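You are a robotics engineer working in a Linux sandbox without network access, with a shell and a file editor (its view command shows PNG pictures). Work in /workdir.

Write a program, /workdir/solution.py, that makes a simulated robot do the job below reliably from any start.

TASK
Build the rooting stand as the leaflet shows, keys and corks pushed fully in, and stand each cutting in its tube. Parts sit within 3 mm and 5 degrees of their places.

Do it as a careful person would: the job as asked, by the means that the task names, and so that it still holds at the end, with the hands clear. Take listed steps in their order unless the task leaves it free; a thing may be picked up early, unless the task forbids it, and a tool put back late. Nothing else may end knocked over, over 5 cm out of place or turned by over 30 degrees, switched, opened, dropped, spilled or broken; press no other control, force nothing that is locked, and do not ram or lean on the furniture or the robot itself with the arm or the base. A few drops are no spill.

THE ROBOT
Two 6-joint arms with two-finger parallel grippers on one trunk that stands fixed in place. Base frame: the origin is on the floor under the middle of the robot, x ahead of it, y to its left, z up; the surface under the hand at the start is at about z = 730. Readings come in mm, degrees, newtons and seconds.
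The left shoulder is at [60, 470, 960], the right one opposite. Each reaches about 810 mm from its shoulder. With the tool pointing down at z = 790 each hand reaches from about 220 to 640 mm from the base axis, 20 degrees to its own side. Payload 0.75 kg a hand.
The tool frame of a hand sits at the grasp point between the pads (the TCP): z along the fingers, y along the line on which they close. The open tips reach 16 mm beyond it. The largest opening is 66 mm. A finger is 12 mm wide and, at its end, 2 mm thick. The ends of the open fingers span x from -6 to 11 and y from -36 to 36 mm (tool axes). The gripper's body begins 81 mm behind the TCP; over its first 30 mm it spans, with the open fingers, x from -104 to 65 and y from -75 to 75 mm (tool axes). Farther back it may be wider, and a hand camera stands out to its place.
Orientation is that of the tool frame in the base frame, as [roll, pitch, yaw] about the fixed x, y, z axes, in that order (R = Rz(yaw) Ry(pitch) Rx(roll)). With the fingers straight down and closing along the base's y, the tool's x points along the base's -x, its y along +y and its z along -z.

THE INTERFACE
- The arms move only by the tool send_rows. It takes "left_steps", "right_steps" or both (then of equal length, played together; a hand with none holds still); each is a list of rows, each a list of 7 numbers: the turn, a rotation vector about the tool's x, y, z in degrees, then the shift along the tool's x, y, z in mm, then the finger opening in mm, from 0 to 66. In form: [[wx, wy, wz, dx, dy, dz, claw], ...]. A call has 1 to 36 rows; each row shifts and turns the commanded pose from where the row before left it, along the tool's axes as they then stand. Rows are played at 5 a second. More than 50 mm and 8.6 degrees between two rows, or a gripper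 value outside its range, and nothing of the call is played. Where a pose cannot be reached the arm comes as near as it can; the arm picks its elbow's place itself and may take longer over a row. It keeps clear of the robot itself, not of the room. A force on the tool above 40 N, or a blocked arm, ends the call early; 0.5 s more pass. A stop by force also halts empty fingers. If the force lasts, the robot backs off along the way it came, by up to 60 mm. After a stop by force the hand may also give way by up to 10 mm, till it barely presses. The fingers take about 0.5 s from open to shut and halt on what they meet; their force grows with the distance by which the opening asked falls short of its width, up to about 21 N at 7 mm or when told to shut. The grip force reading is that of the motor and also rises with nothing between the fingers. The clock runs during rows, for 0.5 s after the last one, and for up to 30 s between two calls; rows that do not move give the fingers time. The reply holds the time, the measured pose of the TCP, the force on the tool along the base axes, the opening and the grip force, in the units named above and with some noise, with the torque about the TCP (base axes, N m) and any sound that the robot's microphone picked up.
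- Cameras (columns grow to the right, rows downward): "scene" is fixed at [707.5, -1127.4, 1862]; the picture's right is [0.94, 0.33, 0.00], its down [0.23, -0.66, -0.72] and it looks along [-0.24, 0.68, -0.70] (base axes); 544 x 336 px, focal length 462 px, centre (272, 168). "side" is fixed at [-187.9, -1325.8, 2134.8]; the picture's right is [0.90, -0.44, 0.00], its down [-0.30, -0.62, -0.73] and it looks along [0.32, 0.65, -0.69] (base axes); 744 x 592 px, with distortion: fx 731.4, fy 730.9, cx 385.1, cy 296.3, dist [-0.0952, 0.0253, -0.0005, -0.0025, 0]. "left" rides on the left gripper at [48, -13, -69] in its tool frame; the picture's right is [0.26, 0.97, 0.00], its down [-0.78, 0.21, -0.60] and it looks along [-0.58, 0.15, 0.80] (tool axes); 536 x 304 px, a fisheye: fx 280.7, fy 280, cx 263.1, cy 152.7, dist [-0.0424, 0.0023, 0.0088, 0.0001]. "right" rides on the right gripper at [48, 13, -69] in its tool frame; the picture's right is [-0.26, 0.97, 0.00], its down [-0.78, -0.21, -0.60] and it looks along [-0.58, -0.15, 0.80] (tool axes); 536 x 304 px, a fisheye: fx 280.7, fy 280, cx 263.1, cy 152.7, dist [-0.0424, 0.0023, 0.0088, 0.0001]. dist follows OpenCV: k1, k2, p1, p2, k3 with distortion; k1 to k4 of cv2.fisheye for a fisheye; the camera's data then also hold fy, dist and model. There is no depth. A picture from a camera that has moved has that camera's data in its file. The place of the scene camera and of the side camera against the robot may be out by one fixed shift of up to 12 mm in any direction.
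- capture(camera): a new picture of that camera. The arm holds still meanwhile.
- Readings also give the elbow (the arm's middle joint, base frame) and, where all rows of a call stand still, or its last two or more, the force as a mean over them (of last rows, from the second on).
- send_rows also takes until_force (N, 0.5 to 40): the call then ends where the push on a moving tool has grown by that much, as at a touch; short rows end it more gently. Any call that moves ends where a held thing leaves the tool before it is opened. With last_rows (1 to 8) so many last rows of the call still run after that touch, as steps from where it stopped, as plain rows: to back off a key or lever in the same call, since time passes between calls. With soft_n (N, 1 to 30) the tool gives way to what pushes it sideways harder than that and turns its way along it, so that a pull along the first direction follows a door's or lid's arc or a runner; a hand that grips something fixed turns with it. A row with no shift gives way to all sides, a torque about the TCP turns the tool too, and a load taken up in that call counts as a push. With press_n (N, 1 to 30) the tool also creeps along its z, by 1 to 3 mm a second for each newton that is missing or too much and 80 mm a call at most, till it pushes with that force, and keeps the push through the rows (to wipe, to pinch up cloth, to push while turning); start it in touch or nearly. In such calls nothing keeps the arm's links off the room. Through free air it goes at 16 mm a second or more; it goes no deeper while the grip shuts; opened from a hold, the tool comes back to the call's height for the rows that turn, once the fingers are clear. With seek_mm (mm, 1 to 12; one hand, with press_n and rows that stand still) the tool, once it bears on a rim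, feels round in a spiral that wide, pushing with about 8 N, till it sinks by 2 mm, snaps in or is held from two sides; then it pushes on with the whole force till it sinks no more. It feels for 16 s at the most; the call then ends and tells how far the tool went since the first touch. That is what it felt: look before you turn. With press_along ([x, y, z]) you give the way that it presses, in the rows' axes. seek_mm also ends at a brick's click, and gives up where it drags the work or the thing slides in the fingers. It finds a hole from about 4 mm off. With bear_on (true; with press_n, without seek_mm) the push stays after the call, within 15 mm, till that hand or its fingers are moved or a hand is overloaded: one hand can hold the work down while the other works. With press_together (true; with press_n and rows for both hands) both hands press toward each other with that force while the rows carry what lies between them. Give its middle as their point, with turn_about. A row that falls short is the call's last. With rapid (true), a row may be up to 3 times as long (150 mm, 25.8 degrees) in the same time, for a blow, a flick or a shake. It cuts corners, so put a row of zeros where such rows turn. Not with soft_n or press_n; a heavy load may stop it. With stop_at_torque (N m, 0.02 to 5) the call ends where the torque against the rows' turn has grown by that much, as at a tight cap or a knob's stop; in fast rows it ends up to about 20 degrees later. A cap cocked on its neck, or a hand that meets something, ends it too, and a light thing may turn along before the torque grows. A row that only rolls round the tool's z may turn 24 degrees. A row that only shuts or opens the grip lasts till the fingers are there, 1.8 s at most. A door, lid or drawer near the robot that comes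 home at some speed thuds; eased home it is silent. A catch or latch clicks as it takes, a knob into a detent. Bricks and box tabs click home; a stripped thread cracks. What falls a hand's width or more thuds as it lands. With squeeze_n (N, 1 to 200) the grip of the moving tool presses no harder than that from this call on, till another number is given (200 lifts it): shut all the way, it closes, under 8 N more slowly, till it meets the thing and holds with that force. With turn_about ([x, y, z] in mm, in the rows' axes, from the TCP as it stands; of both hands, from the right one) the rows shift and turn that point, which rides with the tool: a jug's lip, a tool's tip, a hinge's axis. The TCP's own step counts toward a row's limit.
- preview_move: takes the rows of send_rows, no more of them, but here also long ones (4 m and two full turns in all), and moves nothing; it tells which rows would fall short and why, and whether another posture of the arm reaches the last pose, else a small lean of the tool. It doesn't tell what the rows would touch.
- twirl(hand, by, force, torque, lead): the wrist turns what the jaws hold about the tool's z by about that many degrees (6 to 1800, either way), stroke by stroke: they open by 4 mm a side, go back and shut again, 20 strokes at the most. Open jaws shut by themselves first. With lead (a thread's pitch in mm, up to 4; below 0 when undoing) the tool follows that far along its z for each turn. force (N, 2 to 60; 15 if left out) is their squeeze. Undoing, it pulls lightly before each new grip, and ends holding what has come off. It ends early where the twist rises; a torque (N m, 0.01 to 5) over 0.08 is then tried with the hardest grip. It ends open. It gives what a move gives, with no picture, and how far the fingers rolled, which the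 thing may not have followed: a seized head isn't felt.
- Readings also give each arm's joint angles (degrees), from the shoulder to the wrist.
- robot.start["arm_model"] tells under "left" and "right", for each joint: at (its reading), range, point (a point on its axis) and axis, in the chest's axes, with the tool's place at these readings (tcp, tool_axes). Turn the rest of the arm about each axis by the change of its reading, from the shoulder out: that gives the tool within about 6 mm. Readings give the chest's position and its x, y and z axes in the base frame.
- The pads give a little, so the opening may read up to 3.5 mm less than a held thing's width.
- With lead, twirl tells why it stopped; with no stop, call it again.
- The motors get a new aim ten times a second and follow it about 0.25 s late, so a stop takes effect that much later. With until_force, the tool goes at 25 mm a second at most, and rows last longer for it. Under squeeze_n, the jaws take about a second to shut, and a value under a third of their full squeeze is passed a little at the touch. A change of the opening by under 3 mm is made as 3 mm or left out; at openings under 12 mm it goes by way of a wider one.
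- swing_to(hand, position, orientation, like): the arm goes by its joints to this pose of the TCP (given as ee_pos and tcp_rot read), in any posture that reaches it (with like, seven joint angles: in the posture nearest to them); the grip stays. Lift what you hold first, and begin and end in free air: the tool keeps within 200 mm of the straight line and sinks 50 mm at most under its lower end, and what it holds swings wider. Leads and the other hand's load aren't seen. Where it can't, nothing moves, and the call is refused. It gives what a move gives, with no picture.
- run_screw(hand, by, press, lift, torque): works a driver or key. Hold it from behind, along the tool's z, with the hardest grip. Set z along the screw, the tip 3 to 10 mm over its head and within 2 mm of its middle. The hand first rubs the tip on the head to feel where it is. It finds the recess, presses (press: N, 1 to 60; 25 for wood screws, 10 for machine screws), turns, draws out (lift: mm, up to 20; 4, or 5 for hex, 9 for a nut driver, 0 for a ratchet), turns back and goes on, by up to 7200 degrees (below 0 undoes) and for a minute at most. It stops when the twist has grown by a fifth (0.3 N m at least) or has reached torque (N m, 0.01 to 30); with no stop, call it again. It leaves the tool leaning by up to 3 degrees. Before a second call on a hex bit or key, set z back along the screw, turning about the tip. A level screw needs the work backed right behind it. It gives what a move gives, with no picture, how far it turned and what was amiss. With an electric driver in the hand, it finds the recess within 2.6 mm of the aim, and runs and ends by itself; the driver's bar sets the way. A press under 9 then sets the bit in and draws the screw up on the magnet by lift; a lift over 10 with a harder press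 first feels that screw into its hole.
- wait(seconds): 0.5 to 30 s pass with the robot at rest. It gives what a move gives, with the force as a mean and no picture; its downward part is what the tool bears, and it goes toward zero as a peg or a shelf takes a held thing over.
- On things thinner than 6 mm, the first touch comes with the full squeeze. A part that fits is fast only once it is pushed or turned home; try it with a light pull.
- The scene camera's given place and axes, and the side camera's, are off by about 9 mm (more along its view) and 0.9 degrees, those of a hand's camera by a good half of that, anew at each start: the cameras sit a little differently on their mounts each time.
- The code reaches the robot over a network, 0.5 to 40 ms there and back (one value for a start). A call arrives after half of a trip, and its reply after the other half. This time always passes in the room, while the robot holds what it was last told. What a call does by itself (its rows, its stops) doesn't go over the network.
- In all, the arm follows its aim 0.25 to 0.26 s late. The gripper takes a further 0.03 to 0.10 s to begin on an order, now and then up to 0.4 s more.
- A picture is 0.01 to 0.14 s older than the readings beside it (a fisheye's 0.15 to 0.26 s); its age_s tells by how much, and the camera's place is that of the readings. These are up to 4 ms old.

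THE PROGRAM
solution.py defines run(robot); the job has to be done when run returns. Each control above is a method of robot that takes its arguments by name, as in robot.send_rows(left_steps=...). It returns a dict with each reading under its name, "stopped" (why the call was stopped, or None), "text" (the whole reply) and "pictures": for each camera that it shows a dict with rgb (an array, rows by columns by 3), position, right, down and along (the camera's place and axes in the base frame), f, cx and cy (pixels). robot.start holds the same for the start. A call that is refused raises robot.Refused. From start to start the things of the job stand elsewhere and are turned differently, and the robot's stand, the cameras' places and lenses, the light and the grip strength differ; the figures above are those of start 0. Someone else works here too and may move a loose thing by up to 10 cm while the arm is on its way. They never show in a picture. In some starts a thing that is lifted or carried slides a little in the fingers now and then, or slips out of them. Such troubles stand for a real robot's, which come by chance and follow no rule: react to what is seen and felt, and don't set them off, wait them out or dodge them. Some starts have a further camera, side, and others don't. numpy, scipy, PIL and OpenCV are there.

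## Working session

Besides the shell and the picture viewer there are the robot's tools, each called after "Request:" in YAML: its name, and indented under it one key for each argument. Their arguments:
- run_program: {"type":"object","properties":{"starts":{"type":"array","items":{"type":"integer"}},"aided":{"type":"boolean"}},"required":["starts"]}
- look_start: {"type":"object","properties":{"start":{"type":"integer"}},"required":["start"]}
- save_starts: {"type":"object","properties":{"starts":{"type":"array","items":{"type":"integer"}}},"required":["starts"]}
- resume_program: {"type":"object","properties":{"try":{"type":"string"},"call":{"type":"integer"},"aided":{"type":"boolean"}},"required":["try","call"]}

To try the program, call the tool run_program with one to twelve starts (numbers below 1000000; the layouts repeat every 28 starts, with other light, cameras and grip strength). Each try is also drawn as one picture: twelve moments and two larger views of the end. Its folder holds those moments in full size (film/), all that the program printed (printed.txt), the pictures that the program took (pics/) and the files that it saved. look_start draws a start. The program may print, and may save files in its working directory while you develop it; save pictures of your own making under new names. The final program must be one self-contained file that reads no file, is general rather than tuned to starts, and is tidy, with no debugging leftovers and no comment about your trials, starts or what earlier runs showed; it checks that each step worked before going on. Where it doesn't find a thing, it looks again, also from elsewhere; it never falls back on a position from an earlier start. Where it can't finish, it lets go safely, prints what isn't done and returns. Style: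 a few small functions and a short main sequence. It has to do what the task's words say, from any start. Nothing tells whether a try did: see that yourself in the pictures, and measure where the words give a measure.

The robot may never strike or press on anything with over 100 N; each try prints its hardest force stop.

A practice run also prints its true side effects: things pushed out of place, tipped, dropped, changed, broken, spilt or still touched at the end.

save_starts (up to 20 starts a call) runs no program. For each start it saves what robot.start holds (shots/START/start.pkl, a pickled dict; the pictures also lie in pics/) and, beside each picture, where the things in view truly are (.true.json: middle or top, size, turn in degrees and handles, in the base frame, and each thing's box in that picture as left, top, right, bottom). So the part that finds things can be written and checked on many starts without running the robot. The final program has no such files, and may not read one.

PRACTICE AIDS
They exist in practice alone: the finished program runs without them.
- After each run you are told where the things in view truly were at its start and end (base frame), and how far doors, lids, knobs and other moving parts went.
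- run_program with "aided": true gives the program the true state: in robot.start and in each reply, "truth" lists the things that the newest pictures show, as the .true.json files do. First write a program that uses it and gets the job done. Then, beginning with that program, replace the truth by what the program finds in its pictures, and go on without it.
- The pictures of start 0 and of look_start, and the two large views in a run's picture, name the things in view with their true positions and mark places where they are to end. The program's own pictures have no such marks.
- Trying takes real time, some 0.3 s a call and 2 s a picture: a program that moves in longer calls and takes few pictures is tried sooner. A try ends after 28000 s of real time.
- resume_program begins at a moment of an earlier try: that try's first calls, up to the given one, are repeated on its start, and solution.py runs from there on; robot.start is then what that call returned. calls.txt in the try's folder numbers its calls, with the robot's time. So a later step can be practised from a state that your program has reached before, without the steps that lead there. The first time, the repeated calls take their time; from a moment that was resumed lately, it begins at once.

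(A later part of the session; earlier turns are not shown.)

Request:
run_program:
  starts: [180,181,182,183,184,185,186,187,188,189,190,191]
  aided: true

```text
start 180: the program ran to its end; ended at 880 s after 436 calls; force stops 0; side effects: none; picture: runs/029_start180/film.png
truly, at the start (base frame, mm): stand base middle [441.0, -27.0, 740.0], turned 170.0 degrees; stand upright middle [512.0, 146.0, 794.0], turned -91.0 degrees; tenon key middle [384.0, 93.0, 737.0], turned -176.0 degrees; stand upright middle [600.0, 144.0, 794.0], turned -91.0 degrees; tenon key middle [314.0, 183.0, 748.0], turned 32.0 degrees; wide rail middle [517.0, 298.0, 743.0], turned -1.0 degrees; narrow rail middle [515.0, 218.0, 743.0], turned -1.0 degrees; rooting tube middle [633.0, -190.0, 788.0], turned -83.0 degrees; green cutting middle [504.0, -326.0, 830.0], turned -34.0 degrees; rooting tube middle [596.0, -235.0, 788.0], turned -161.0 degrees; purple cutting middle [605.0, -328.0, 832.0], turned -34.0 degrees; rooting tube middle [424.0, -257.0, 788.0], turned -59.0 degrees; red cutting middle [404.0, -317.0, 829.0], turned -34.0 degrees; cork collar middle [331.0, -267.0, 742.0], turned -121.0 degrees; cork collar middle [322.0, -136.0, 740.0], turned 172.0 degrees; cork collar middle [681.0, -328.0, 742.0], turned 62.0 degrees
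truly, at the end (base frame, mm): stand base middle [385.0, 12.0, 740.0], turned -149.0 degrees; stand upright middle [466.0, 61.0, 787.0], turned 31.0 degrees; tenon key middle [384.0, 93.0, 737.0], turned -176.0 degrees; stand upright middle [303.0, -37.0, 787.0], turned -149.0 degrees; tenon key middle [314.0, 183.0, 748.0], turned 32.0 degrees; wide rail middle [385.0, 12.0, 777.0], turned -149.0 degrees; narrow rail middle [385.0, 12.0, 811.0], turned 31.0 degrees; rooting tube middle [633.0, -190.0, 788.0], turned -83.0 degrees; green cutting middle [504.0, -326.0, 830.0], turned -34.0 degrees; rooting tube middle [596.0, -235.0, 788.0], turned -161.0 degrees; purple cutting middle [605.0, -328.0, 832.0], turned -34.0 degrees; rooting tube middle [424.0, -257.0, 788.0], turned -59.0 degrees; red cutting middle [404.0, -317.0, 829.0], turned -34.0 degrees; cork collar middle [331.0, -267.0, 742.0], turned -121.0 degrees; cork collar middle [322.0, -136.0, 740.0], turned 172.0 degrees; cork collar middle [681.0, -328.0, 742.0], turned 62.0 degrees
Trouble: the base has been moved.
Trouble: the wide rail has slipped out of the fingers.
Trouble: the narrow rail has slipped out of the fingers.

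start 181: the program ran to its end; ended at 989 s after 473 calls; force stops 0; side effects: none; picture: runs/029_start181/film.png
truly, at the start (base frame, mm): stand base middle [502.0, 147.0, 740.0], turned 170.0 degrees; stand upright middle [468.0, 302.0, 794.0], turned -90.0 degrees; tenon key middle [316.0, 428.0, 749.0], turned -175.0 degrees; stand upright middle [556.0, 302.0, 794.0], turned -90.0 degrees; tenon key middle [269.0, 308.0, 748.0], turned -18.0 degrees; wide rail middle [470.0, 454.0, 743.0], turned 0.0 degrees; narrow rail middle [470.0, 374.0, 743.0], turned 0.0 degrees; rooting tube middle [378.0, 56.0, 743.0], turned -2.0 degrees; green cutting middle [454.0, -187.0, 830.0], turned -31.0 degrees; rooting tube middle [298.0, -178.0, 788.0], turned 99.0 degrees; purple cutting middle [555.0, -186.0, 832.0], turned -31.0 degrees; rooting tube middle [661.0, -82.0, 767.0], turned -29.0 degrees; red cutting middle [354.0, -186.0, 829.0], turned -31.0 degrees; cork collar middle [457.0, -124.0, 748.0], turned -83.0 degrees; cork collar middle [556.0, -71.0, 748.0], turned 22.0 degrees; cork collar middle [272.0, -64.0, 742.0], turned -95.0 degrees
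truly, at the end (base frame, mm): stand base middle [341.0, 100.0, 740.0], turned -151.0 degrees; stand upright middle [425.0, 146.0, 787.0], turned 29.0 degrees; tenon key middle [316.0, 427.0, 749.0], turned -175.0 degrees; stand upright middle [259.0, 54.0, 787.0], turned 29.0 degrees; tenon key middle [269.0, 308.0, 748.0], turned -18.0 degrees; wide rail middle [342.0, 99.0, 777.0], turned 29.0 degrees; narrow rail middle [342.0, 100.0, 811.0], turned 29.0 degrees; rooting tube middle [334.0, 232.0, 743.0], turned 120.0 degrees; green cutting middle [454.0, -187.0, 830.0], turned -31.0 degrees; rooting tube middle [298.0, -178.0, 788.0], turned 99.0 degrees; purple cutting middle [555.0, -186.0, 832.0], turned -31.0 degrees; rooting tube middle [661.0, -82.0, 767.0], turned -29.0 degrees; red cutting middle [354.0, -186.0, 829.0], turned -31.0 degrees; cork collar middle [457.0, -124.0, 748.0], turned -83.0 degrees; cork collar middle [556.0, -71.0, 748.0], turned 22.0 degrees; cork collar middle [272.0, -64.0, 742.0], turned -95.0 degrees
Trouble: the wide rail has slipped out of the fingers.
Trouble: the narrow rail has slipped out of the fingers.
Trouble: the narrow rail has slipped out of the fingers.

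start 182: the program ran to its end; ended at 1083 s after 559 calls; force stops 0; side effects: none; picture: runs/029_start182/film.png
truly, at the start (base frame, mm): stand base middle [539.0, -11.0, 740.0], turned 39.0 degrees; stand upright middle [564.0, 144.0, 794.0], turned -91.0 degrees; tenon key middle [361.0, 127.0, 746.0], turned 149.0 degrees; stand upright middle [652.0, 142.0, 794.0], turned -91.0 degrees; tenon key middle [408.0, 274.0, 749.0], turned -50.0 degrees; wide rail middle [569.0, 296.0, 743.0], turned -1.0 degrees; narrow rail middle [568.0, 216.0, 743.0], turned -1.0 degrees; rooting tube middle [723.0, -238.0, 780.0], turned -123.0 degrees; green cutting middle [542.0, -317.0, 830.0], turned -28.0 degrees; rooting tube middle [360.0, -177.0, 780.0], turned 119.0 degrees; purple cutting middle [643.0, -309.0, 832.0], turned -28.0 degrees; rooting tube middle [516.0, -99.0, 757.0], turned 103.0 degrees; red cutting middle [442.0, -319.0, 829.0], turned -28.0 degrees; cork collar middle [461.0, -243.0, 748.0], turned -159.0 degrees; cork collar middle [507.0, -251.0, 748.0], turned -88.0 degrees; cork collar middle [383.0, -335.0, 748.0], turned -159.0 degrees
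truly, at the end (base frame, mm): stand base middle [436.0, 14.0, 740.0], turned 31.0 degrees; stand upright middle [519.0, 62.0, 787.0], turned -149.0 degrees; tenon key middle [361.0, 127.0, 746.0], turned 149.0 degrees; stand upright middle [355.0, -34.0, 787.0], turned -149.0 degrees; tenon key middle [408.0, 274.0, 749.0], turned -50.0 degrees; wide rail middle [437.0, 14.0, 777.0], turned 31.0 degrees; narrow rail middle [437.0, 14.0, 811.0], turned -149.0 degrees; rooting tube middle [723.0, -238.0, 780.0], turned -123.0 degrees; green cutting middle [542.0, -317.0, 830.0], turned -28.0 degrees; rooting tube middle [360.0, -177.0, 780.0], turned 119.0 degrees; purple cutting middle [643.0, -309.0, 832.0], turned -28.0 degrees; rooting tube middle [574.0, -92.0, 743.0], turned -59.0 degrees; red cutting middle [442.0, -319.0, 829.0], turned -28.0 degrees; cork collar middle [461.0, -243.0, 748.0], turned -159.0 degrees; cork collar middle [507.0, -251.0, 748.0], turned -88.0 degrees; cork collar middle [383.0, -335.0, 748.0], turned -159.0 degrees
Trouble: the arm has no clear way.
Trouble: the wide rail has slipped out of the fingers.
Trouble: the narrow rail has slipped out of the fingers.
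Trouble: the narrow rail has slipped out of the fingers.

start 183: the program ran to its end; ended at 990 s after 495 calls; force stops 0; side effects: none; picture: runs/029_start183/film.png
truly, at the start (base frame, mm): stand base middle [519.0, 37.0, 740.0], turned 144.0 degrees; stand upright middle [456.0, 199.0, 794.0], turned -91.0 degrees; tenon key middle [389.0, 190.0, 749.0], turned -92.0 degrees; stand upright middle [543.0, 198.0, 794.0], turned -91.0 degrees; tenon key middle [312.0, 156.0, 737.0], turned -170.0 degrees; wide rail middle [459.0, 351.0, 743.0], turned -1.0 degrees; narrow rail middle [458.0, 271.0, 743.0], turned -1.0 degrees; rooting tube middle [483.0, -187.0, 788.0], turned 148.0 degrees; green cutting middle [437.0, -269.0, 830.0], turned -30.0 degrees; rooting tube middle [643.0, -186.0, 772.0], turned -117.0 degrees; purple cutting middle [538.0, -265.0, 832.0], turned -30.0 degrees; rooting tube middle [569.0, -108.0, 788.0], turned 67.0 degrees; red cutting middle [337.0, -267.0, 829.0], turned -30.0 degrees; cork collar middle [620.0, -295.0, 740.0], turned -42.0 degrees; cork collar middle [360.0, -175.0, 748.0], turned -33.0 degrees; cork collar middle [264.0, -270.0, 740.0], turned -150.0 degrees
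truly, at the end (base frame, mm): stand base middle [348.0, 18.0, 740.0], turned -150.0 degrees; stand upright middle [469.0, 86.0, 749.0], turned 30.0 degrees; tenon key middle [389.0, 191.0, 749.0], turned -92.0 degrees; stand upright middle [303.0, -8.0, 756.0], turned -140.0 degrees; tenon key middle [312.0, 156.0, 737.0], turned -170.0 degrees; wide rail middle [459.0, 347.0, 743.0], turned 180.0 degrees; narrow rail middle [458.0, 271.0, 743.0], turned -1.0 degrees; rooting tube middle [483.0, -187.0, 788.0], turned 148.0 degrees; green cutting middle [437.0, -269.0, 830.0], turned -30.0 degrees; rooting tube middle [643.0, -186.0, 772.0], turned -117.0 degrees; purple cutting middle [538.0, -265.0, 832.0], turned -30.0 degrees; rooting tube middle [569.0, -108.0, 788.0], turned 67.0 degrees; red cutting middle [337.0, -267.0, 829.0], turned -30.0 degrees; cork collar middle [620.0, -295.0, 740.0], turned -42.0 degrees; cork collar middle [360.0, -175.0, 748.0], turned -33.0 degrees; cork collar middle [264.0, -270.0, 740.0], turned -150.0 degrees
Trouble: the wide rail has slipped out of the fingers.
Trouble: the wide rail has slipped out of the fingers.
Trouble: the wide rail has been moved, or something is in the fingers' way.
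Trouble: the wide rail won't go in.
Trouble: the upright isn't in its place.
Trouble: the upright can't be reached.
se Failed(f"the {part.kind.name} can't be reached")
<run_path>.Failed: the upright can't be reached

start 184: the program ran to its end; ended at 1371 s after 657 calls; force stops 0; side effects: none; picture: runs/029_start184/film.png
truly, at the start (base frame, mm): stand base middle [478.0, 96.0, 740.0], turned 8.0 degrees; stand upright middle [468.0, 252.0, 794.0], turned -90.0 degrees; tenon key middle [317.0, 316.0, 749.0], turned 49.0 degrees; stand upright middle [556.0, 252.0, 794.0], turned -90.0 degrees; tenon key middle [288.0, 266.0, 749.0], turned 169.0 degrees; wide rail middle [470.0, 404.0, 743.0], turned 0.0 degrees; narrow rail middle [470.0, 324.0, 743.0], turned 0.0 degrees; rooting tube middle [632.0, -135.0, 769.0], turned 124.0 degrees; green cutting middle [426.0, -207.0, 830.0], turned -29.0 degrees; rooting tube middle [287.0, 33.0, 743.0], turned 1.0 degrees; purple cutting middle [527.0, -201.0, 832.0], turned -29.0 degrees; rooting tube middle [294.0, -101.0, 788.0], turned -69.0 degrees; red cutting middle [326.0, -206.0, 829.0], turned -29.0 degrees; cork collar middle [546.0, -49.0, 748.0], turned -96.0 degrees; cork collar middle [408.0, -115.0, 748.0], turned -64.0 degrees; cork collar middle [501.0, -154.0, 748.0], turned 172.0 degrees
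truly, at the end (base frame, mm): stand base middle [365.0, 87.0, 740.0], turned 18.0 degrees; stand upright middle [456.0, 116.0, 787.0], turned -162.0 degrees; tenon key middle [317.0, 316.0, 749.0], turned 49.0 degrees; stand upright middle [275.0, 57.0, 787.0], turned -162.0 degrees; tenon key middle [288.0, 266.0, 749.0], turned 169.0 degrees; wide rail middle [366.0, 86.0, 777.0], turned 18.0 degrees; narrow rail middle [366.0, 86.0, 811.0], turned -162.0 degrees; rooting tube middle [632.0, -135.0, 769.0], turned 124.0 degrees; green cutting middle [426.0, -207.0, 830.0], turned -29.0 degrees; rooting tube middle [382.0, 196.0, 743.0], turned 108.0 degrees; purple cutting middle [527.0, -201.0, 832.0], turned -29.0 degrees; rooting tube middle [294.0, -101.0, 788.0], turned -69.0 degrees; red cutting middle [326.0, -206.0, 829.0], turned -29.0 degrees; cork collar middle [546.0, -49.0, 748.0], turned -96.0 degrees; cork collar middle [408.0, -115.0, 748.0], turned -64.0 degrees; cork collar middle [501.0, -154.0, 748.0], turned 172.0 degrees
Trouble: the wide rail has slipped out of the fingers.
Trouble: the wide rail has slipped out of the fingers.
Trouble: the wide rail has slipped out of the fingers.
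Trouble: the narrow rail has slipped out of the fingers.
Trouble: the narrow rail has slipped out of the fingers.

start 185: the program ran to its end; ended at 1100 s after 555 calls; force stops 0; side effects: none; picture: runs/029_start185/film.png
truly, at the start (base frame, mm): stand base middle [545.0, -15.0, 740.0], turned 32.0 degrees; stand upright middle [498.0, 163.0, 794.0], turned -91.0 degrees; tenon key middle [314.0, 269.0, 749.0], turned 119.0 degrees; stand upright middle [586.0, 163.0, 794.0], turned -91.0 degrees; tenon key middle [392.0, 153.0, 749.0], turned -18.0 degrees; wide rail middle [501.0, 315.0, 743.0], turned -1.0 degrees; narrow rail middle [501.0, 235.0, 743.0], turned -1.0 degrees; rooting tube middle [411.0, -273.0, 788.0], turned -29.0 degrees; green cutting middle [486.0, -331.0, 830.0], turned -28.0 degrees; rooting tube middle [477.0, -266.0, 788.0], turned 140.0 degrees; purple cutting middle [586.0, -323.0, 832.0], turned -28.0 degrees; rooting tube middle [321.0, -98.0, 743.0], turned -175.0 degrees; red cutting middle [386.0, -333.0, 829.0], turned -28.0 degrees; cork collar middle [633.0, -235.0, 748.0], turned 82.0 degrees; cork collar middle [624.0, -170.0, 748.0], turned 145.0 degrees; cork collar middle [302.0, -300.0, 743.0], turned -135.0 degrees
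truly, at the end (base frame, mm): stand base middle [383.0, 17.0, 740.0], turned 31.0 degrees; stand upright middle [465.0, 67.0, 787.0], turned 31.0 degrees; tenon key middle [314.0, 269.0, 749.0], turned 119.0 degrees; stand upright middle [302.0, -31.0, 787.0], turned -149.0 degrees; tenon key middle [392.0, 153.0, 749.0], turned -18.0 degrees; wide rail middle [384.0, 19.0, 777.0], turned 31.0 degrees; narrow rail middle [384.0, 18.0, 811.0], turned -149.0 degrees; rooting tube middle [411.0, -273.0, 788.0], turned -29.0 degrees; green cutting middle [486.0, -331.0, 830.0], turned -28.0 degrees; rooting tube middle [477.0, -266.0, 788.0], turned 140.0 degrees; purple cutting middle [586.0, -323.0, 832.0], turned -28.0 degrees; rooting tube middle [325.0, -139.0, 743.0], turned 75.0 degrees; red cutting middle [386.0, -333.0, 829.0], turned -28.0 degrees; cork collar middle [633.0, -235.0, 748.0], turned 82.0 degrees; cork collar middle [624.0, -170.0, 748.0], turned 145.0 degrees; cork collar middle [302.0, -300.0, 743.0], turned -135.0 degrees
Trouble: the wide rail has slipped out of the fingers.
Trouble: the wide rail has slipped out of the fingers.
Trouble: the arm has no clear way.
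Trouble: the narrow rail has slipped out of the fingers.

start 186: the program ran to its end; ended at 1824 s after 872 calls; force stops 1, the hardest at 40 N; side effects: none; picture: runs/029_start186/film.png
truly, at the start (base frame, mm): stand base middle [444.0, 103.0, 740.0], turned -18.0 degrees; stand upright middle [518.0, 252.0, 794.0], turned -90.0 degrees; tenon key middle [332.0, 359.0, 749.0], turned 114.0 degrees; stand upright middle [606.0, 252.0, 794.0], turned -90.0 degrees; tenon key middle [313.0, 294.0, 746.0], turned -46.0 degrees; wide rail middle [520.0, 404.0, 743.0], turned 0.0 degrees; narrow rail middle [520.0, 324.0, 743.0], turned 0.0 degrees; rooting tube middle [418.0, -173.0, 788.0], turned -105.0 degrees; green cutting middle [487.0, -219.0, 830.0], turned -30.0 degrees; rooting tube middle [596.0, -90.0, 788.0], turned -54.0 degrees; purple cutting middle [588.0, -215.0, 832.0], turned -30.0 degrees; rooting tube middle [702.0, -145.0, 757.0], turned 74.0 degrees; red cutting middle [388.0, -217.0, 829.0], turned -30.0 degrees; cork collar middle [339.0, -108.0, 748.0], turned 77.0 degrees; cork collar middle [540.0, -146.0, 748.0], turned 3.0 degrees; cork collar middle [311.0, -209.0, 740.0], turned -66.0 degrees
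truly, at the end (base frame, mm): stand base middle [387.0, 56.0, 740.0], turned 30.0 degrees; stand upright middle [305.0, 8.0, 787.0], turned 30.0 degrees; tenon key middle [332.0, 359.0, 749.0], turned 114.0 degrees; stand upright middle [469.0, 103.0, 787.0], turned 30.0 degrees; tenon key middle [313.0, 294.0, 746.0], turned -46.0 degrees; wide rail middle [388.0, 55.0, 777.0], turned -150.0 degrees; narrow rail middle [388.0, 55.0, 811.0], turned -150.0 degrees; rooting tube middle [418.0, -173.0, 788.0], turned -105.0 degrees; green cutting middle [487.0, -219.0, 830.0], turned -30.0 degrees; rooting tube middle [596.0, -90.0, 788.0], turned -54.0 degrees; purple cutting middle [588.0, -215.0, 832.0], turned -30.0 degrees; rooting tube middle [702.0, -145.0, 757.0], turned 74.0 degrees; red cutting middle [388.0, -217.0, 829.0], turned -30.0 degrees; cork collar middle [339.0, -108.0, 748.0], turned 77.0 degrees; cork collar middle [540.0, -146.0, 748.0], turned 3.0 degrees; cork collar middle [311.0, -209.0, 740.0], turned -66.0 degrees
Trouble: the wide rail has slipped out of the fingers.
Trouble: the wide rail has slipped out of the fingers.
Trouble: the wide rail won't go in.
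Trouble: the narrow rail has slipped out of the fingers.
Trouble: the narrow rail has been moved, or something is in the fingers' way.
Trouble: the narrow rail has been moved, or something is in the fingers' way.
Trouble: the narrow rail has been moved, or something is in the fingers' way.
Trouble: the narrow rail has slipped out of the fingers.

start 187: the program ran to its end; ended at 1106 s after 553 calls; force stops 0; side effects: none; picture: runs/029_start187/film.png
truly, at the start (base frame, mm): stand base middle [520.0, -12.0, 740.0], turned -90.0 degrees; stand upright middle [518.0, 152.0, 794.0], turned -90.0 degrees; tenon key middle [413.0, 131.0, 749.0], turned 90.0 degrees; stand upright middle [606.0, 152.0, 794.0], turned -90.0 degrees; tenon key middle [305.0, 228.0, 737.0], turned -97.0 degrees; wide rail middle [468.0, 309.0, 743.0], turned -1.0 degrees; narrow rail middle [539.0, 220.0, 743.0], turned 4.0 degrees; rooting tube middle [402.0, -131.0, 780.0], turned 41.0 degrees; green cutting middle [496.0, -318.0, 830.0], turned -29.0 degrees; rooting tube middle [339.0, -73.0, 743.0], turned -175.0 degrees; purple cutting middle [597.0, -313.0, 832.0], turned -29.0 degrees; rooting tube middle [595.0, -214.0, 788.0], turned -160.0 degrees; red cutting middle [397.0, -316.0, 829.0], turned -29.0 degrees; cork collar middle [642.0, -219.0, 748.0], turned 5.0 degrees; cork collar middle [322.0, -348.0, 743.0], turned 81.0 degrees; cork collar middle [313.0, -269.0, 740.0], turned 58.0 degrees
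truly, at the end (base frame, mm): stand base middle [389.0, 19.0, 740.0], turned -149.0 degrees; stand upright middle [471.0, 67.0, 787.0], turned 31.0 degrees; tenon key middle [413.0, 131.0, 749.0], turned 90.0 degrees; stand upright middle [308.0, -29.0, 787.0], turned -149.0 degrees; tenon key middle [305.0, 228.0, 737.0], turned -97.0 degrees; wide rail middle [390.0, 19.0, 777.0], turned -150.0 degrees; narrow rail middle [390.0, 20.0, 811.0], turned -149.0 degrees; rooting tube middle [411.0, -181.0, 793.0], turned -169.0 degrees; green cutting middle [496.0, -318.0, 830.0], turned -29.0 degrees; rooting tube middle [436.0, -254.0, 751.0], turned -93.0 degrees; purple cutting middle [597.0, -313.0, 832.0], turned -29.0 degrees; rooting tube middle [595.0, -214.0, 788.0], turned -160.0 degrees; red cutting middle [397.0, -316.0, 829.0], turned -29.0 degrees; cork collar middle [642.0, -218.0, 748.0], turned 5.0 degrees; cork collar middle [322.0, -348.0, 743.0], turned 81.0 degrees; cork collar middle [313.0, -269.0, 740.0], turned 58.0 degrees
Trouble: the wide rail has slipped out of the fingers.
Trouble: the wide rail has slipped out of the fingers.
Trouble: the wide rail can't be reached.
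Trouble: the narrow rail has slipped out of the fingers.
Trouble: the narrow rail has slipped out of the fingers.

start 188: the program ran to its end; ended at 991 s after 489 calls; force stops 0; side effects: none; picture: runs/029_start188/film.png
truly, at the start (base frame, mm): stand base middle [476.0, 143.0, 740.0], turned -16.0 degrees; stand upright middle [449.0, 311.0, 794.0], turned -90.0 degrees; tenon key middle [379.0, 321.0, 749.0], turned -33.0 degrees; stand upright middle [537.0, 311.0, 794.0], turned -90.0 degrees; tenon key middle [289.0, 401.0, 749.0], turned 99.0 degrees; wide rail middle [452.0, 463.0, 743.0], turned 0.0 degrees; narrow rail middle [451.0, 383.0, 743.0], turned 0.0 degrees; rooting tube middle [353.0, -92.0, 788.0], turned -105.0 degrees; green cutting middle [437.0, -169.0, 830.0], turned -30.0 degrees; rooting tube middle [356.0, 17.0, 780.0], turned -118.0 degrees; purple cutting middle [538.0, -165.0, 832.0], turned -30.0 degrees; rooting tube middle [497.0, -89.0, 788.0], turned 117.0 degrees; red cutting middle [337.0, -167.0, 829.0], turned -30.0 degrees; cork collar middle [262.0, -42.0, 740.0], turned -83.0 degrees; cork collar middle [262.0, -182.0, 740.0], turned 169.0 degrees; cork collar middle [428.0, -77.0, 748.0], turned 167.0 degrees
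truly, at the end (base frame, mm): stand base middle [345.0, 116.0, 740.0], turned 30.0 degrees; stand upright middle [427.0, 164.0, 787.0], turned 30.0 degrees; tenon key middle [379.0, 321.0, 749.0], turned -33.0 degrees; stand upright middle [262.0, 68.0, 787.0], turned 30.0 degrees; tenon key middle [289.0, 401.0, 749.0], turned 99.0 degrees; wide rail middle [344.0, 116.0, 777.0], turned 30.0 degrees; narrow rail middle [344.0, 116.0, 811.0], turned -150.0 degrees; rooting tube middle [353.0, -92.0, 788.0], turned -105.0 degrees; green cutting middle [437.0, -169.0, 830.0], turned -30.0 degrees; rooting tube middle [410.0, 24.0, 743.0], turned -79.0 degrees; purple cutting middle [538.0, -165.0, 832.0], turned -30.0 degrees; rooting tube middle [497.0, -89.0, 788.0], turned 117.0 degrees; red cutting middle [337.0, -167.0, 829.0], turned -30.0 degrees; cork collar middle [262.0, -42.0, 740.0], turned -83.0 degrees; cork collar middle [262.0, -182.0, 740.0], turned 169.0 degrees; cork collar middle [428.0, -77.0, 748.0], turned 167.0 degrees
Trouble: the wide rail has slipped out of the fingers.
Trouble: the wide rail has slipped out of the fingers.
Trouble: the narrow rail has slipped out of the fingers.
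Trouble: the narrow rail has slipped out of the fingers.

start 189: the program ran to its end; ended at 1174 s after 594 calls; force stops 0; side effects: none; picture: runs/029_start189/film.png
truly, at the start (base frame, mm): stand base middle [492.0, 43.0, 740.0], turned 15.0 degrees; stand upright middle [468.0, 202.0, 794.0], turned -90.0 degrees; tenon key middle [373.0, 195.0, 749.0], turned -47.0 degrees; stand upright middle [556.0, 202.0, 794.0], turned -90.0 degrees; tenon key middle [288.0, 169.0, 749.0], turned -119.0 degrees; wide rail middle [470.0, 354.0, 743.0], turned 0.0 degrees; narrow rail middle [470.0, 274.0, 743.0], turned 0.0 degrees; rooting tube middle [274.0, -84.0, 780.0], turned -13.0 degrees; green cutting middle [437.0, -269.0, 830.0], turned -30.0 degrees; rooting tube middle [573.0, -117.0, 788.0], turned -3.0 degrees; purple cutting middle [538.0, -265.0, 832.0], turned -30.0 degrees; rooting tube middle [306.0, -129.0, 788.0], turned -105.0 degrees; red cutting middle [342.0, -270.0, 829.0], turned -30.0 degrees; cork collar middle [373.0, -218.0, 748.0], turned 175.0 degrees; cork collar middle [547.0, -184.0, 748.0], turned 11.0 degrees; cork collar middle [622.0, -188.0, 740.0], turned 38.0 degrees
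truly, at the end (base frame, mm): stand base middle [343.0, 21.0, 740.0], turned 30.0 degrees; stand upright middle [425.0, 68.0, 787.0], turned 30.0 degrees; tenon key middle [373.0, 195.0, 749.0], turned -47.0 degrees; stand upright middle [260.0, -27.0, 787.0], turned -150.0 degrees; tenon key middle [288.0, 169.0, 749.0], turned -119.0 degrees; wide rail middle [342.0, 20.0, 777.0], turned -150.0 degrees; narrow rail middle [343.0, 20.0, 811.0], turned -150.0 degrees; rooting tube middle [352.0, -132.0, 793.0], turned 15.0 degrees; green cutting middle [437.0, -269.0, 830.0], turned -30.0 degrees; rooting tube middle [573.0, -117.0, 788.0], turned -3.0 degrees; purple cutting middle [538.0, -265.0, 832.0], turned -30.0 degrees; rooting tube middle [307.0, -132.0, 788.0], turned -101.0 degrees; red cutting middle [342.0, -270.0, 829.0], turned -30.0 degrees; cork collar middle [373.0, -218.0, 748.0], turned 175.0 degrees; cork collar middle [547.0, -184.0, 748.0], turned 11.0 degrees; cork collar middle [622.0, -188.0, 740.0], turned 38.0 degrees
Trouble: the wide rail has slipped out of the fingers.
Trouble: the wide rail has slipped out of the fingers.
Trouble: the wide rail has been moved, or something is in the fingers' way.
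Trouble: the narrow rail has slipped out of the fingers.
Trouble: the narrow rail has slipped out of the fingers.

start 190: the program ran to its end; ended at 1095 s after 516 calls; force stops 0; side effects: none; picture: runs/029_start190/film.png
truly, at the start (base frame, mm): stand base middle [541.0, 136.0, 740.0], turned 96.0 degrees; stand upright middle [468.0, 302.0, 794.0], turned -90.0 degrees; tenon key middle [329.0, 298.0, 749.0], turned 169.0 degrees; stand upright middle [556.0, 302.0, 794.0], turned -90.0 degrees; tenon key middle [256.0, 387.0, 737.0], turned -101.0 degrees; wide rail middle [470.0, 454.0, 743.0], turned 0.0 degrees; narrow rail middle [470.0, 374.0, 743.0], turned 0.0 degrees; rooting tube middle [567.0, -94.0, 788.0], turned 97.0 degrees; green cutting middle [437.0, -169.0, 830.0], turned -30.0 degrees; rooting tube middle [277.0, -176.0, 788.0], turned -149.0 degrees; purple cutting middle [538.0, -165.0, 832.0], turned -30.0 degrees; rooting tube middle [279.0, 17.0, 780.0], turned -87.0 degrees; red cutting middle [337.0, -167.0, 829.0], turned -30.0 degrees; cork collar middle [355.0, -95.0, 748.0], turned -168.0 degrees; cork collar middle [366.0, 18.0, 740.0], turned -95.0 degrees; cork collar middle [515.0, -76.0, 748.0], turned 148.0 degrees
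truly, at the end (base frame, mm): stand base middle [344.0, 108.0, 740.0], turned 31.0 degrees; stand upright middle [426.0, 157.0, 787.0], turned 31.0 degrees; tenon key middle [329.0, 298.0, 749.0], turned 169.0 degrees; stand upright middle [262.0, 60.0, 787.0], turned 31.0 degrees; tenon key middle [256.0, 387.0, 737.0], turned -101.0 degrees; wide rail middle [344.0, 109.0, 777.0], turned 31.0 degrees; narrow rail middle [345.0, 108.0, 811.0], turned 31.0 degrees; rooting tube middle [567.0, -94.0, 788.0], turned 97.0 degrees; green cutting middle [437.0, -169.0, 830.0], turned -30.0 degrees; rooting tube middle [277.0, -176.0, 788.0], turned -148.0 degrees; purple cutting middle [538.0, -165.0, 832.0], turned -30.0 degrees; rooting tube middle [351.0, -33.0, 793.0], turned -4.0 degrees; red cutting middle [337.0, -167.0, 829.0], turned -30.0 degrees; cork collar middle [355.0, -95.0, 748.0], turned -168.0 degrees; cork collar middle [310.0, 255.0, 745.0], turned 18.0 degrees; cork collar middle [515.0, -76.0, 748.0], turned 148.0 degrees
Trouble: the wide rail has slipped out of the fingers.
Trouble: the narrow rail has slipped out of the fingers.
Trouble: the narrow rail has slipped out of the fingers.

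start 191: the program ran to its end; ended at 1606 s after 704 calls; force stops 0; side effects: none; picture: runs/029_start191/film.png
truly, at the start (base frame, mm): stand base middle [426.0, 61.0, 740.0], turned 31.0 degrees; stand upright middle [468.0, 202.0, 794.0], turned -90.0 degrees; tenon key middle [256.0, 197.0, 745.0], turned -163.0 degrees; stand upright middle [556.0, 202.0, 794.0], turned -90.0 degrees; tenon key middle [286.0, 271.0, 749.0], turned 18.0 degrees; wide rail middle [470.0, 354.0, 743.0], turned 0.0 degrees; narrow rail middle [470.0, 274.0, 743.0], turned 0.0 degrees; rooting tube middle [377.0, -40.0, 756.0], turned 175.0 degrees; green cutting middle [475.0, -255.0, 830.0], turned -19.0 degrees; rooting tube middle [270.0, -57.0, 743.0], turned 12.0 degrees; purple cutting middle [574.0, -235.0, 832.0], turned -19.0 degrees; rooting tube middle [544.0, -102.0, 788.0], turned -52.0 degrees; red cutting middle [377.0, -273.0, 829.0], turned -19.0 degrees; cork collar middle [308.0, -254.0, 748.0], turned 109.0 degrees; cork collar middle [599.0, -155.0, 748.0], turned 35.0 degrees; cork collar middle [364.0, -181.0, 748.0], turned -18.0 degrees
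truly, at the end (base frame, mm): stand base middle [365.0, 36.0, 740.0], turned 29.0 degrees; stand upright middle [448.0, 82.0, 787.0], turned -151.0 degrees; tenon key middle [257.0, 194.0, 745.0], turned -170.0 degrees; stand upright middle [283.0, -11.0, 787.0], turned 29.0 degrees; tenon key middle [288.0, 265.0, 749.0], turned 19.0 degrees; wide rail middle [366.0, 35.0, 777.0], turned -151.0 degrees; narrow rail middle [344.0, 75.0, 750.0], turned -151.0 degrees; rooting tube middle [361.0, -137.0, 793.0], turned -41.0 degrees; green cutting middle [475.0, -255.0, 830.0], turned -19.0 degrees; rooting tube middle [259.0, 110.0, 743.0], turned 125.0 degrees; purple cutting middle [574.0, -235.0, 832.0], turned -19.0 degrees; rooting tube middle [544.0, -102.0, 788.0], turned -52.0 degrees; red cutting middle [377.0, -273.0, 829.0], turned -19.0 degrees; cork collar middle [308.0, -254.0, 748.0], turned 109.0 degrees; cork collar middle [599.0, -155.0, 748.0], turned 35.0 degrees; cork collar middle [364.0, -181.0, 748.0], turned -18.0 degrees
Trouble: the wide rail has slipped out of the fingers.
Trouble: the wide rail has slipped out of the fingers.
Trouble: the narrow rail has slipped out of the fingers.
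Trouble: the narrow rail can't be reached.
Trouble: the narrow rail can't be reached.
Trouble: the narrow rail can't be reached.
Trouble: the narrow rail has been moved, or something is in the fingers' way.
Trouble: the narrow rail has been moved, or something is in the fingers' way.
ngers' way")
<run_path>.Failed: the narrow rail has been moved, or something is in the fingers' way
```

```bash
cd /workdir; grep -n "FAIL\|located\|stage\|took\|DROP\|lookedfor\|checked\|allover\|plan\|aside\|sight\|ends\|lifted\|STOP" runs/029_start183/log.txt | sed -n '/stage 4/,$p' | cut -c1-230
```

```text
160:[169] ==== stage 4 cpu 125
167:[177] located wide rail (461,350,8)t0h179 TRUE d[ 2. -1. -0.]t0
173:[184] took wide rail m0.81 comfort 0.63 w54 lean 0 left (461,349,9)t0h-1
175:[185] lifted [263.3 230.7  53.2] z[0.4 0. ] h-30.2 TRUE ight[-95.   0.  57.]t0 ight[96.  0. 57.]t0 
177:[186] DROP wide rail (347,17,127)t2h29 [  0.1  -2.1 125.8] z[-0.1 -2.3] h0.0
187:[196] located wide rail (348,14,68)t18h30 TRUE d[-1. -4. -0.]t23
188:[196] lookedfor wide rail [-0.3 -5.2 67.2] z[  1.1 -17.6] h0.5 1.36 TRUE ight[-95.   0.  57.]t0 ight[95. -0. 57.]t0 rail[-0.  4. 73.]t23 
189:[196] FAIL the wide rail has slipped out of the fingers
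199:[209] located wide rail (347,14,67)t22h30 TRUE d[-2. -5. -1.]t23
206:[216] took wide rail m0.74 comfort 0.40 w54 lean 23 right (348,15,69)t23h29
210:[221] sight [ 0.3 -0.7 68.8] z[ -0.  -22.2] h-0.1 m0.74 hand [ 4.2  0.2 15.7] base (347,16,-0)t0h30 0.78 TRUE rail[-0.  4. 73.]t23 
211:[221] ends [ 0.3 -0.8 26. ] [ 0.3 -0.6 26. ]
214:[223] lifted [ -0.8  -0.7 117.3] z[ 0.2 -0.1] h-0.2 TRUE ight[-95.   0.  57.]t0 ight[95. -1. 57.]t0 rail[  1.   2. 122.]t1 
217:[225] DROP wide rail (342,18,128)t10h-149 [ -4.1   4.4 127.8] z[  0.1 -10. ] h-179.1
226:[234] located wide rail (342,22,94)t45h-155 TRUE d[-1. -6.  0.]t45
227:[234] lookedfor wide rail [-1.5  7.8 93.9] z[ 3.7 40.6] h175.4 1.36 TRUE ight[-95.   0.  57.]t0 ight[96.  0. 57.]t0 rail[ -0. -13.  97.]t45 
228:[234] FAIL the wide rail has slipped out of the fingers
238:[246] located wide rail (342,22,93)t45h-155 TRUE d[-1. -5. -0.]t45
244:[250] FAIL the wide rail has been moved, or something is in the fingers' way
255:[263] located wide rail (342,23,93)t46h25 TRUE d[-2. -5. -1.]t45
256:[263] plan 0.0000 0
264:[271] took wide rail m0.42 comfort 0.02 w54 lean 46 left (342,23,94)t45h26
268:[276] sight [ 1.7  5.7 96.8] z[ 3.  39.8] h-4.2 m0.67 hand [ 0.7  0.7 12.8] base (346,18,1)t0h29 0.74 TRUE rail[ -1.  -8. 100.]t44 
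269:[276] ends [ 1.5 -1.3 53.8] [ 2.  12.7 54.2]
272:[278] lifted [  0.1   0.2 124. ] z[-0.1  0.1] h-0.2 TRUE ight[-95.   0.  57.]t0 ight[96.  0. 57.]t0 rail[  0.   1. 129.]t1 
278:[285] sight [ -3.8  -2.3 121.1] z[0.1 0.4] h0.1 m0.62 hand [ 0.8  0.4 12.9] base (347,19,-0)t0h30 0.72 TRUE rail[  4.   3. 125.]t1 
279:[285] ends [-3.8 -2.2 78.1] [-3.8 -2.4 78.6]
289:[296] sight [-2.9 -2.  97.6] z[-0.5  0. ] h-0.2 m0.69 hand [ 0.6  0.6 12.5] base (347,19,0)t0h30 0.70 TRUE rail[  3.   3. 102.]t0 
290:[296] ends [-2.9 -2.3 55.7] [-2.9 -1.7 54. ]
298:[307] sight [-3.5 -3.6 75.9] z[0.1 0.2] h-0.0 m0.67 hand [ 0.4  0.7 12.7] base (347,18,0)t0h30 0.70 TRUE rail[ 3.  3. 80.]t1 
299:[307] ends [-3.5 -3.7 32.9] [-3.5 -3.6 33.4]
309:[318] sight [-1.8 -2.8 68.8] z[5.3 0.6] h0.5 m0.77 hand [ 0.9  0.6 12.1] base (347,19,0)t0h30 0.74 TRUE rail[ 1.  3. 73.]t5 
310:[318] ends [-2.2 -2.  17.2] [-1.4 -3.7 34.9]
324:[333] sight [-1.5 -1.1 66. ] z[7.  0.3] h0.3 m0.72 hand [ 1.3  0.5 12.4] base (347,18,-0)t0h29 0.73 TRUE rail[ 1.  2. 70.]t7 
325:[333] ends [-2.2 -0.5 11.7] [-0.8 -1.6 34.8]
339:[348] sight [-1.5 -2.2 67.6] z[6.5 0.6] h-0.3 m0.71 hand [ 2.   0.5 12.2] base (347,17,0)t0h30 0.70 TRUE rail[ 2.  3. 71.]t6 
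340:[348] ends [-2.1 -2.6 14.1] [-0.9 -1.7 35.5]
348:[359] sight [ 0.  -2.2 76.3] z[-0.2  0.1] h-0.1 m0.59 hand [ 1.9  0.2 12.4] base (346,16,1)t0h30 0.67 TRUE rail[ 2.  3. 81.]t0 
349:[359] ends [ 0.  -2.3 33.8] [ 0.  -2.  33.1]
359:[370] sight [-1.  -3.  76.2] z[-0.6 -0.1] h-0.5 m0.63 hand [ 1.4  0.3 12.9] base (346,17,1)t0h30 0.63 TRUE rail[ 3.  4. 81.]t0 
360:[370] ends [-1.  -3.8 34.4] [-1.  -2.2 32.3]
369:[382] sight [-1.6 -3.1 76.7] z[-0.3  0.1] h-0.1 m0.61 hand [ 1.9  0.3 12.5] base (346,16,0)t0h30 0.68 TRUE rail[ 2.  3. 81.]t1 
370:[382] ends [-1.6 -3.3 34.5] [-1.6 -2.9 33.4]
376:[390] sight [-1.6 -1.7 75.8] z[-0.8  0.7] h-0.7 m0.71 hand [ 2.1  0.5 11.5] base (346,16,0)t1h30 0.70 TRUE rail[ 2.  2. 79.]t1 
377:[390] ends [-1.6 -2.9 34.4] [-1.6 -0.5 31.6]
391:[406] sight [-0.3 -1.1 65.5] z[ 6.8 -1. ] h1.0 m0.53 hand [ 2.2 -0.2 12.2] base (346,14,0)t0h30 0.71 TRUE rail[ 2.  3. 70.]t7 
392:[406] ends [-1.   0.5 11.4] [ 0.4 -2.7 33.9]
394:[407] FAIL the wide rail won't go in
399:[412] sight [ -2.9  -3.3 120.4] z[6.9 1.1] h0.4 m0.56 hand [ 2.4  0.1 12.9] base (346,16,1)t0h30 0.62 TRUE rail[  3.   4. 126.]t8 
400:[412] ends [-3.6 -2.7 66.1] [-2.3 -3.9 89.1]
403:[414] lifted [ -1.6   0.5 141.2] z[-0.1 -0.1] h-0.3 TRUE ight[-139.    2.   19.]t106 ight[52.  0. 26.]t90 rail[  3.   1. 147.]t1 
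409:[421] sight [261.1 232.8  30.3] z[ 0.4 -1. ] h-31.1 m0.64 hand [ 4.1  0.4 11.3] base (427,275,0)t0h-1 0.77 TRUE 
418:[430] sight [263.1 231.2  11.1] z[ 0.5 -0.5] h-30.2 m0.58 hand [ 3.   0.3 11.2] base (427,274,1)t0h-1 0.73 TRUE 
457:[474] located upright (423,58,35)t106h-150 TRUE d[-4. -5.  2.]t106
458:[474] lookedfor upright [88.8  2.1 35.6] z[55.  -0.3] h-179.5 0.94 TRUE ight[-139.    2.   19.]t106 ight[52.  0. 26.]t90 
459:[474] FAIL the upright isn't in its place
474:[494] located upright (426,61,35)t106h-151 TRUE d[-1. -2.  2.]t106
475:[494] plan 0.0000 0
476:[494] FAIL the upright can't be reached
479:    pickle.dump([(p.kind.name,p.pose) for p in job.parts],open(f'parts{i}.pkl','wb')); log('==== stage',i,f'cpu {time.process_time()-T0:.0f}'); STAGE[:]=i,0; stages[i]()
493:    self.set_aside(part, aside, views)
497:  File "solution.py", line 1633, in set_aside
```

```bash
cd /workdir; grep -n "FAIL\|located\|stage\|took\|DROP\|lookedfor\|allover\|plan\|aside\|lifted\|STOP" runs/029_start191/log.txt | sed -n '/stage 5/,$p' | cut -c1-230; echo; grep -n "FAIL\|located\|stage\|took\|DROP\|lookedfor\|allover\|plan\|aside\|lifted\|STOP" runs/029_start186/log.txt | sed -n '/stage 4/,$p' | cut -c1-230
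```

```text
420:[433] ==== stage 5 cpu 245
427:[440] located narrow rail (469,273,9)t0h180 TRUE d[-1. -1.  1.]t0
433:[448] took narrow rail m0.72 comfort 0.73 w44 lean 0 left (470,273,8)t0h-180
435:[449] lifted [213.7 145.4  52.2] z[-0.1  0.2] h149.6 TRUE ight[96. -0. 57.]t0 ight[-95.   1.  57.]t0 rail[ 1.  1. 47.]t0 
437:[451] DROP narrow rail (335,75,127)t0h26 [ -3.4  45.  125.8] z[-0.1 -0.3] h-4.3
456:[473] located narrow rail (343,72,20)t63h-149 TRUE d[-1. -0. -0.]t63
457:[473] lookedfor narrow rail [ 1.1 37.8 18.8] z[-0.2 51.3] h-179.9 1.36 TRUE ight[96. -0. 57.]t0 ight[-95.   1.  57.]t0 rail[-0. -0. 47.]t0 
458:[473] FAIL the narrow rail has slipped out of the fingers
490:[513] located narrow rail (342,72,21)t64h-150 TRUE d[-2. -1.  1.]t63
491:[513] plan 0.0000 0
492:[513] FAIL the narrow rail can't be reached
524:[553] located narrow rail (342,71,20)t63h-150 TRUE d[-1. -1. -0.]t63
525:[553] plan 0.0000 0
526:[553] FAIL the narrow rail can't be reached
568:[605] located narrow rail (342,71,20)t64h-149 TRUE d[-2. -1.  0.]t63
569:[605] plan 0.0000 0
570:[605] FAIL the narrow rail can't be reached
602:[645] located narrow rail (342,71,20)t64h-150 TRUE d[-1. -1.  0.]t63
603:[645] plan 0.0000 0
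611:[653] FAIL the narrow rail has been moved, or something is in the fingers' way
643:[695] located narrow rail (346,69,20)t61h-150 TRUE d[-0. -1.  0.]t61
644:[695] plan 0.0000 0
652:[703] FAIL the narrow rail has been moved, or something is in the fingers' way
655:    pickle.dump([(p.kind.name,p.pose) for p in job.parts],open(f'parts{i}.pkl','wb')); log('==== stage',i,f'cpu {time.process_time()-T0:.0f}'); STAGE[:]=i,0; stages[i]()

181:[212] ==== stage 4 cpu 121
188:[220] located wide rail (522,404,9)t0h-180 TRUE d[ 2. -0.  1.]t0
194:[227] took wide rail m0.82 comfort 0.73 w54 lean 0 left (522,403,9)t0h-0
196:[228] lifted [291.7 229.1  56.4] z[ 0.  -0.2] h-30.7 TRUE ight[-94.  -0.  57.]t0 ight[96.  0. 57.]t0 
198:[229] DROP wide rail (389,58,126)t5h30 [  1.5  -0.3 126.6] z[-0.3  4.4] h-0.2
208:[239] located wide rail (388,55,68)t23h31 TRUE d[ 3. -1.  0.]t23
209:[239] lookedfor wide rail [-0.1 -2.7 69.3] z[  0.3 -22.6] h0.3 1.36 TRUE ight[-94.  -0.  57.]t0 ight[96.  1. 57.]t0 rail[ 1. -3. 73.]t23 
210:[239] FAIL the wide rail has slipped out of the fingers
220:[251] located wide rail (388,56,69)t23h31 TRUE d[ 2. -1.  0.]t23
229:[260] took wide rail m0.76 comfort 0.25 w54 lean 25 right (389,56,70)t23h-150
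237:[267] lifted [  0.6  -0.7 116.5] z[ 0.2 -0.1] h-179.9 TRUE ight[-94.  -1.  57.]t0 ight[96.  1. 57.]t0 rail[  1.  -0. 121.]t0 
240:[269] DROP wide rail (390,52,122)t4h-149 [  0.4  -4.4 121.4] z[0.2 3.8] h-179.4
249:[278] located wide rail (386,57,68)t22h-150 TRUE d[ 1. -1. -0.]t23
250:[278] lookedfor wide rail [-0.9  1.8 67.5] z[ 0.7 21.3] h179.6 1.36 TRUE ight[-94.  -0.  57.]t0 ight[95.  1. 57.]t0 rail[ 1.  3. 73.]t23 
251:[278] FAIL the wide rail has slipped out of the fingers
261:[290] located wide rail (386,57,67)t22h-149 TRUE d[ 1. -2. -1.]t23
268:[297] took wide rail m0.70 comfort 0.35 w54 lean 23 left (387,57,68)t23h-150
276:[304] lifted [  0.7   1.2 116.2] z[ 0.1 -0.2] h-179.8 TRUE ight[-95.  -1.  57.]t0 ight[95.  1. 57.]t0 rail[  1.   2. 121.]t1 
391:[429] FAIL the wide rail won't go in
399:[436] lifted [  0.5  -0.2 134.1] z[0.1 0.2] h179.9 TRUE ight[-95.  -1.  57.]t0 ight[96.  0. 57.]t0 rail[  1.  -0. 138.]t0 
449:[497] located wide rail (522,402,9)t0h1 TRUE d[ 2. -1.  1.]t0
455:[504] took wide rail m0.81 comfort 0.92 w54 lean 0 left (523,404,9)t0h1
457:[505] lifted [292.2 234.3  55.7] z[-0.2  0.3] h-29.7 TRUE ight[-95.  -1.  57.]t0 ight[96.  0. 57.]t0 
503:[548] ==== stage 5 cpu 220
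510:[557] located narrow rail (522,323,9)t0h-180 TRUE d[ 2. -1.  1.]t0
516:[564] took narrow rail m0.74 comfort 0.86 w44 lean 0 left (522,324,9)t0h0
518:[565] lifted [250.8 163.   55.5] z[-0.4  0.5] h-30.5 TRUE ight[-94.  -1.  57.]t0 ight[96.  0. 57.]t0 rail[ 1. -0. 47.]t0 
520:[566] DROP narrow rail (387,56,125)t4h30 [ -1.9   1.6 125.6] z[0.1 3.9] h-0.1
530:[577] located narrow rail (362,100,13)t33h-150 TRUE d[ 2. -1.  3.]t150
531:[577] lookedfor narrow rail [-0.7 52.  14.5] z[ 1. 31.] h179.8 1.25 TRUE ight[-94.  -1.  57.]t0 ight[96.  0. 57.]t0 rail[ 1. -0. 47.]t0 
532:[577] FAIL the narrow rail has slipped out of the fingers
563:[617] located narrow rail (363,102,11)t30h30 TRUE d[ 2. -0.  0.]t150
573:[627] FAIL the narrow rail has been moved, or something is in the fingers' way
605:[668] located narrow rail (362,101,11)t30h30 TRUE d[ 2. -1.  1.]t150
606:[668] plan 0.0000 0
614:[676] FAIL the narrow rail has been moved, or something is in the fingers' way
646:[717] located narrow rail (362,101,12)t31h30 TRUE d[ 2. -0.  1.]t150
647:[717] plan 0.0000 0
651:[724]   line [-2.4  2.4  5.1  0.5 -0.6 -0.2] F [-4.1  3.5  7.2] STOP stopped in row 3 (left hand): the force on the tool passed its limit at 40 N (the readings are from after the stop); the commanded pose is now the measured o
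654:[725] FAIL the narrow rail has been moved, or something is in the fingers' way
687:[767] located narrow rail (362,101,11)t30h-150 TRUE d[ 2. -0.  0.]t150
688:[767] plan 0.0000 0
694:[774] took narrow rail m0.76 comfort 0.01 w25.2 lean 20 left (361,101,11)t30h-150
696:[775] lifted [-0.7 52.4 56.8] z[-0.1 28.8] h-180.0 TRUE ight[-94.  -1.  57.]t0 ight[96.  0. 57.]t0 rail[ 1. -0. 47.]t0 
698:[776] DROP narrow rail (426,130,124)t0h40 [ 70.3  45.9 123.9] z[-0.1 -0.2] h9.9
707:[786] located narrow rail (400,134,0)t2h30 TRUE d[ 2. -1.  0.]t180
708:[786] lookedfor narrow rail [49.5 62.3  0.1] z[-0.2 -2.3] h-0.0 1.25 TRUE ight[-94.  -1.  57.]t0 ight[96.  0. 57.]t0 rail[ 2. -1. 47.]t0 
709:[786] FAIL the narrow rail has slipped out of the fingers
741:[827] located narrow rail (400,134,0)t0h30 TRUE d[ 2. -1.  0.]t180
742:[827] plan 0.0000 0
748:[834] took narrow rail m0.73 comfort 0.03 w8.6 lean 0 left (399,135,-0)t0h30
750:[835] lifted [49.7 62.4 45.8] z[-0.1  0.4] h-0.8 TRUE ight[-94.  -1.  57.]t0 ight[96.  0. 57.]t0 rail[ 2. -1. 47.]t0 
```

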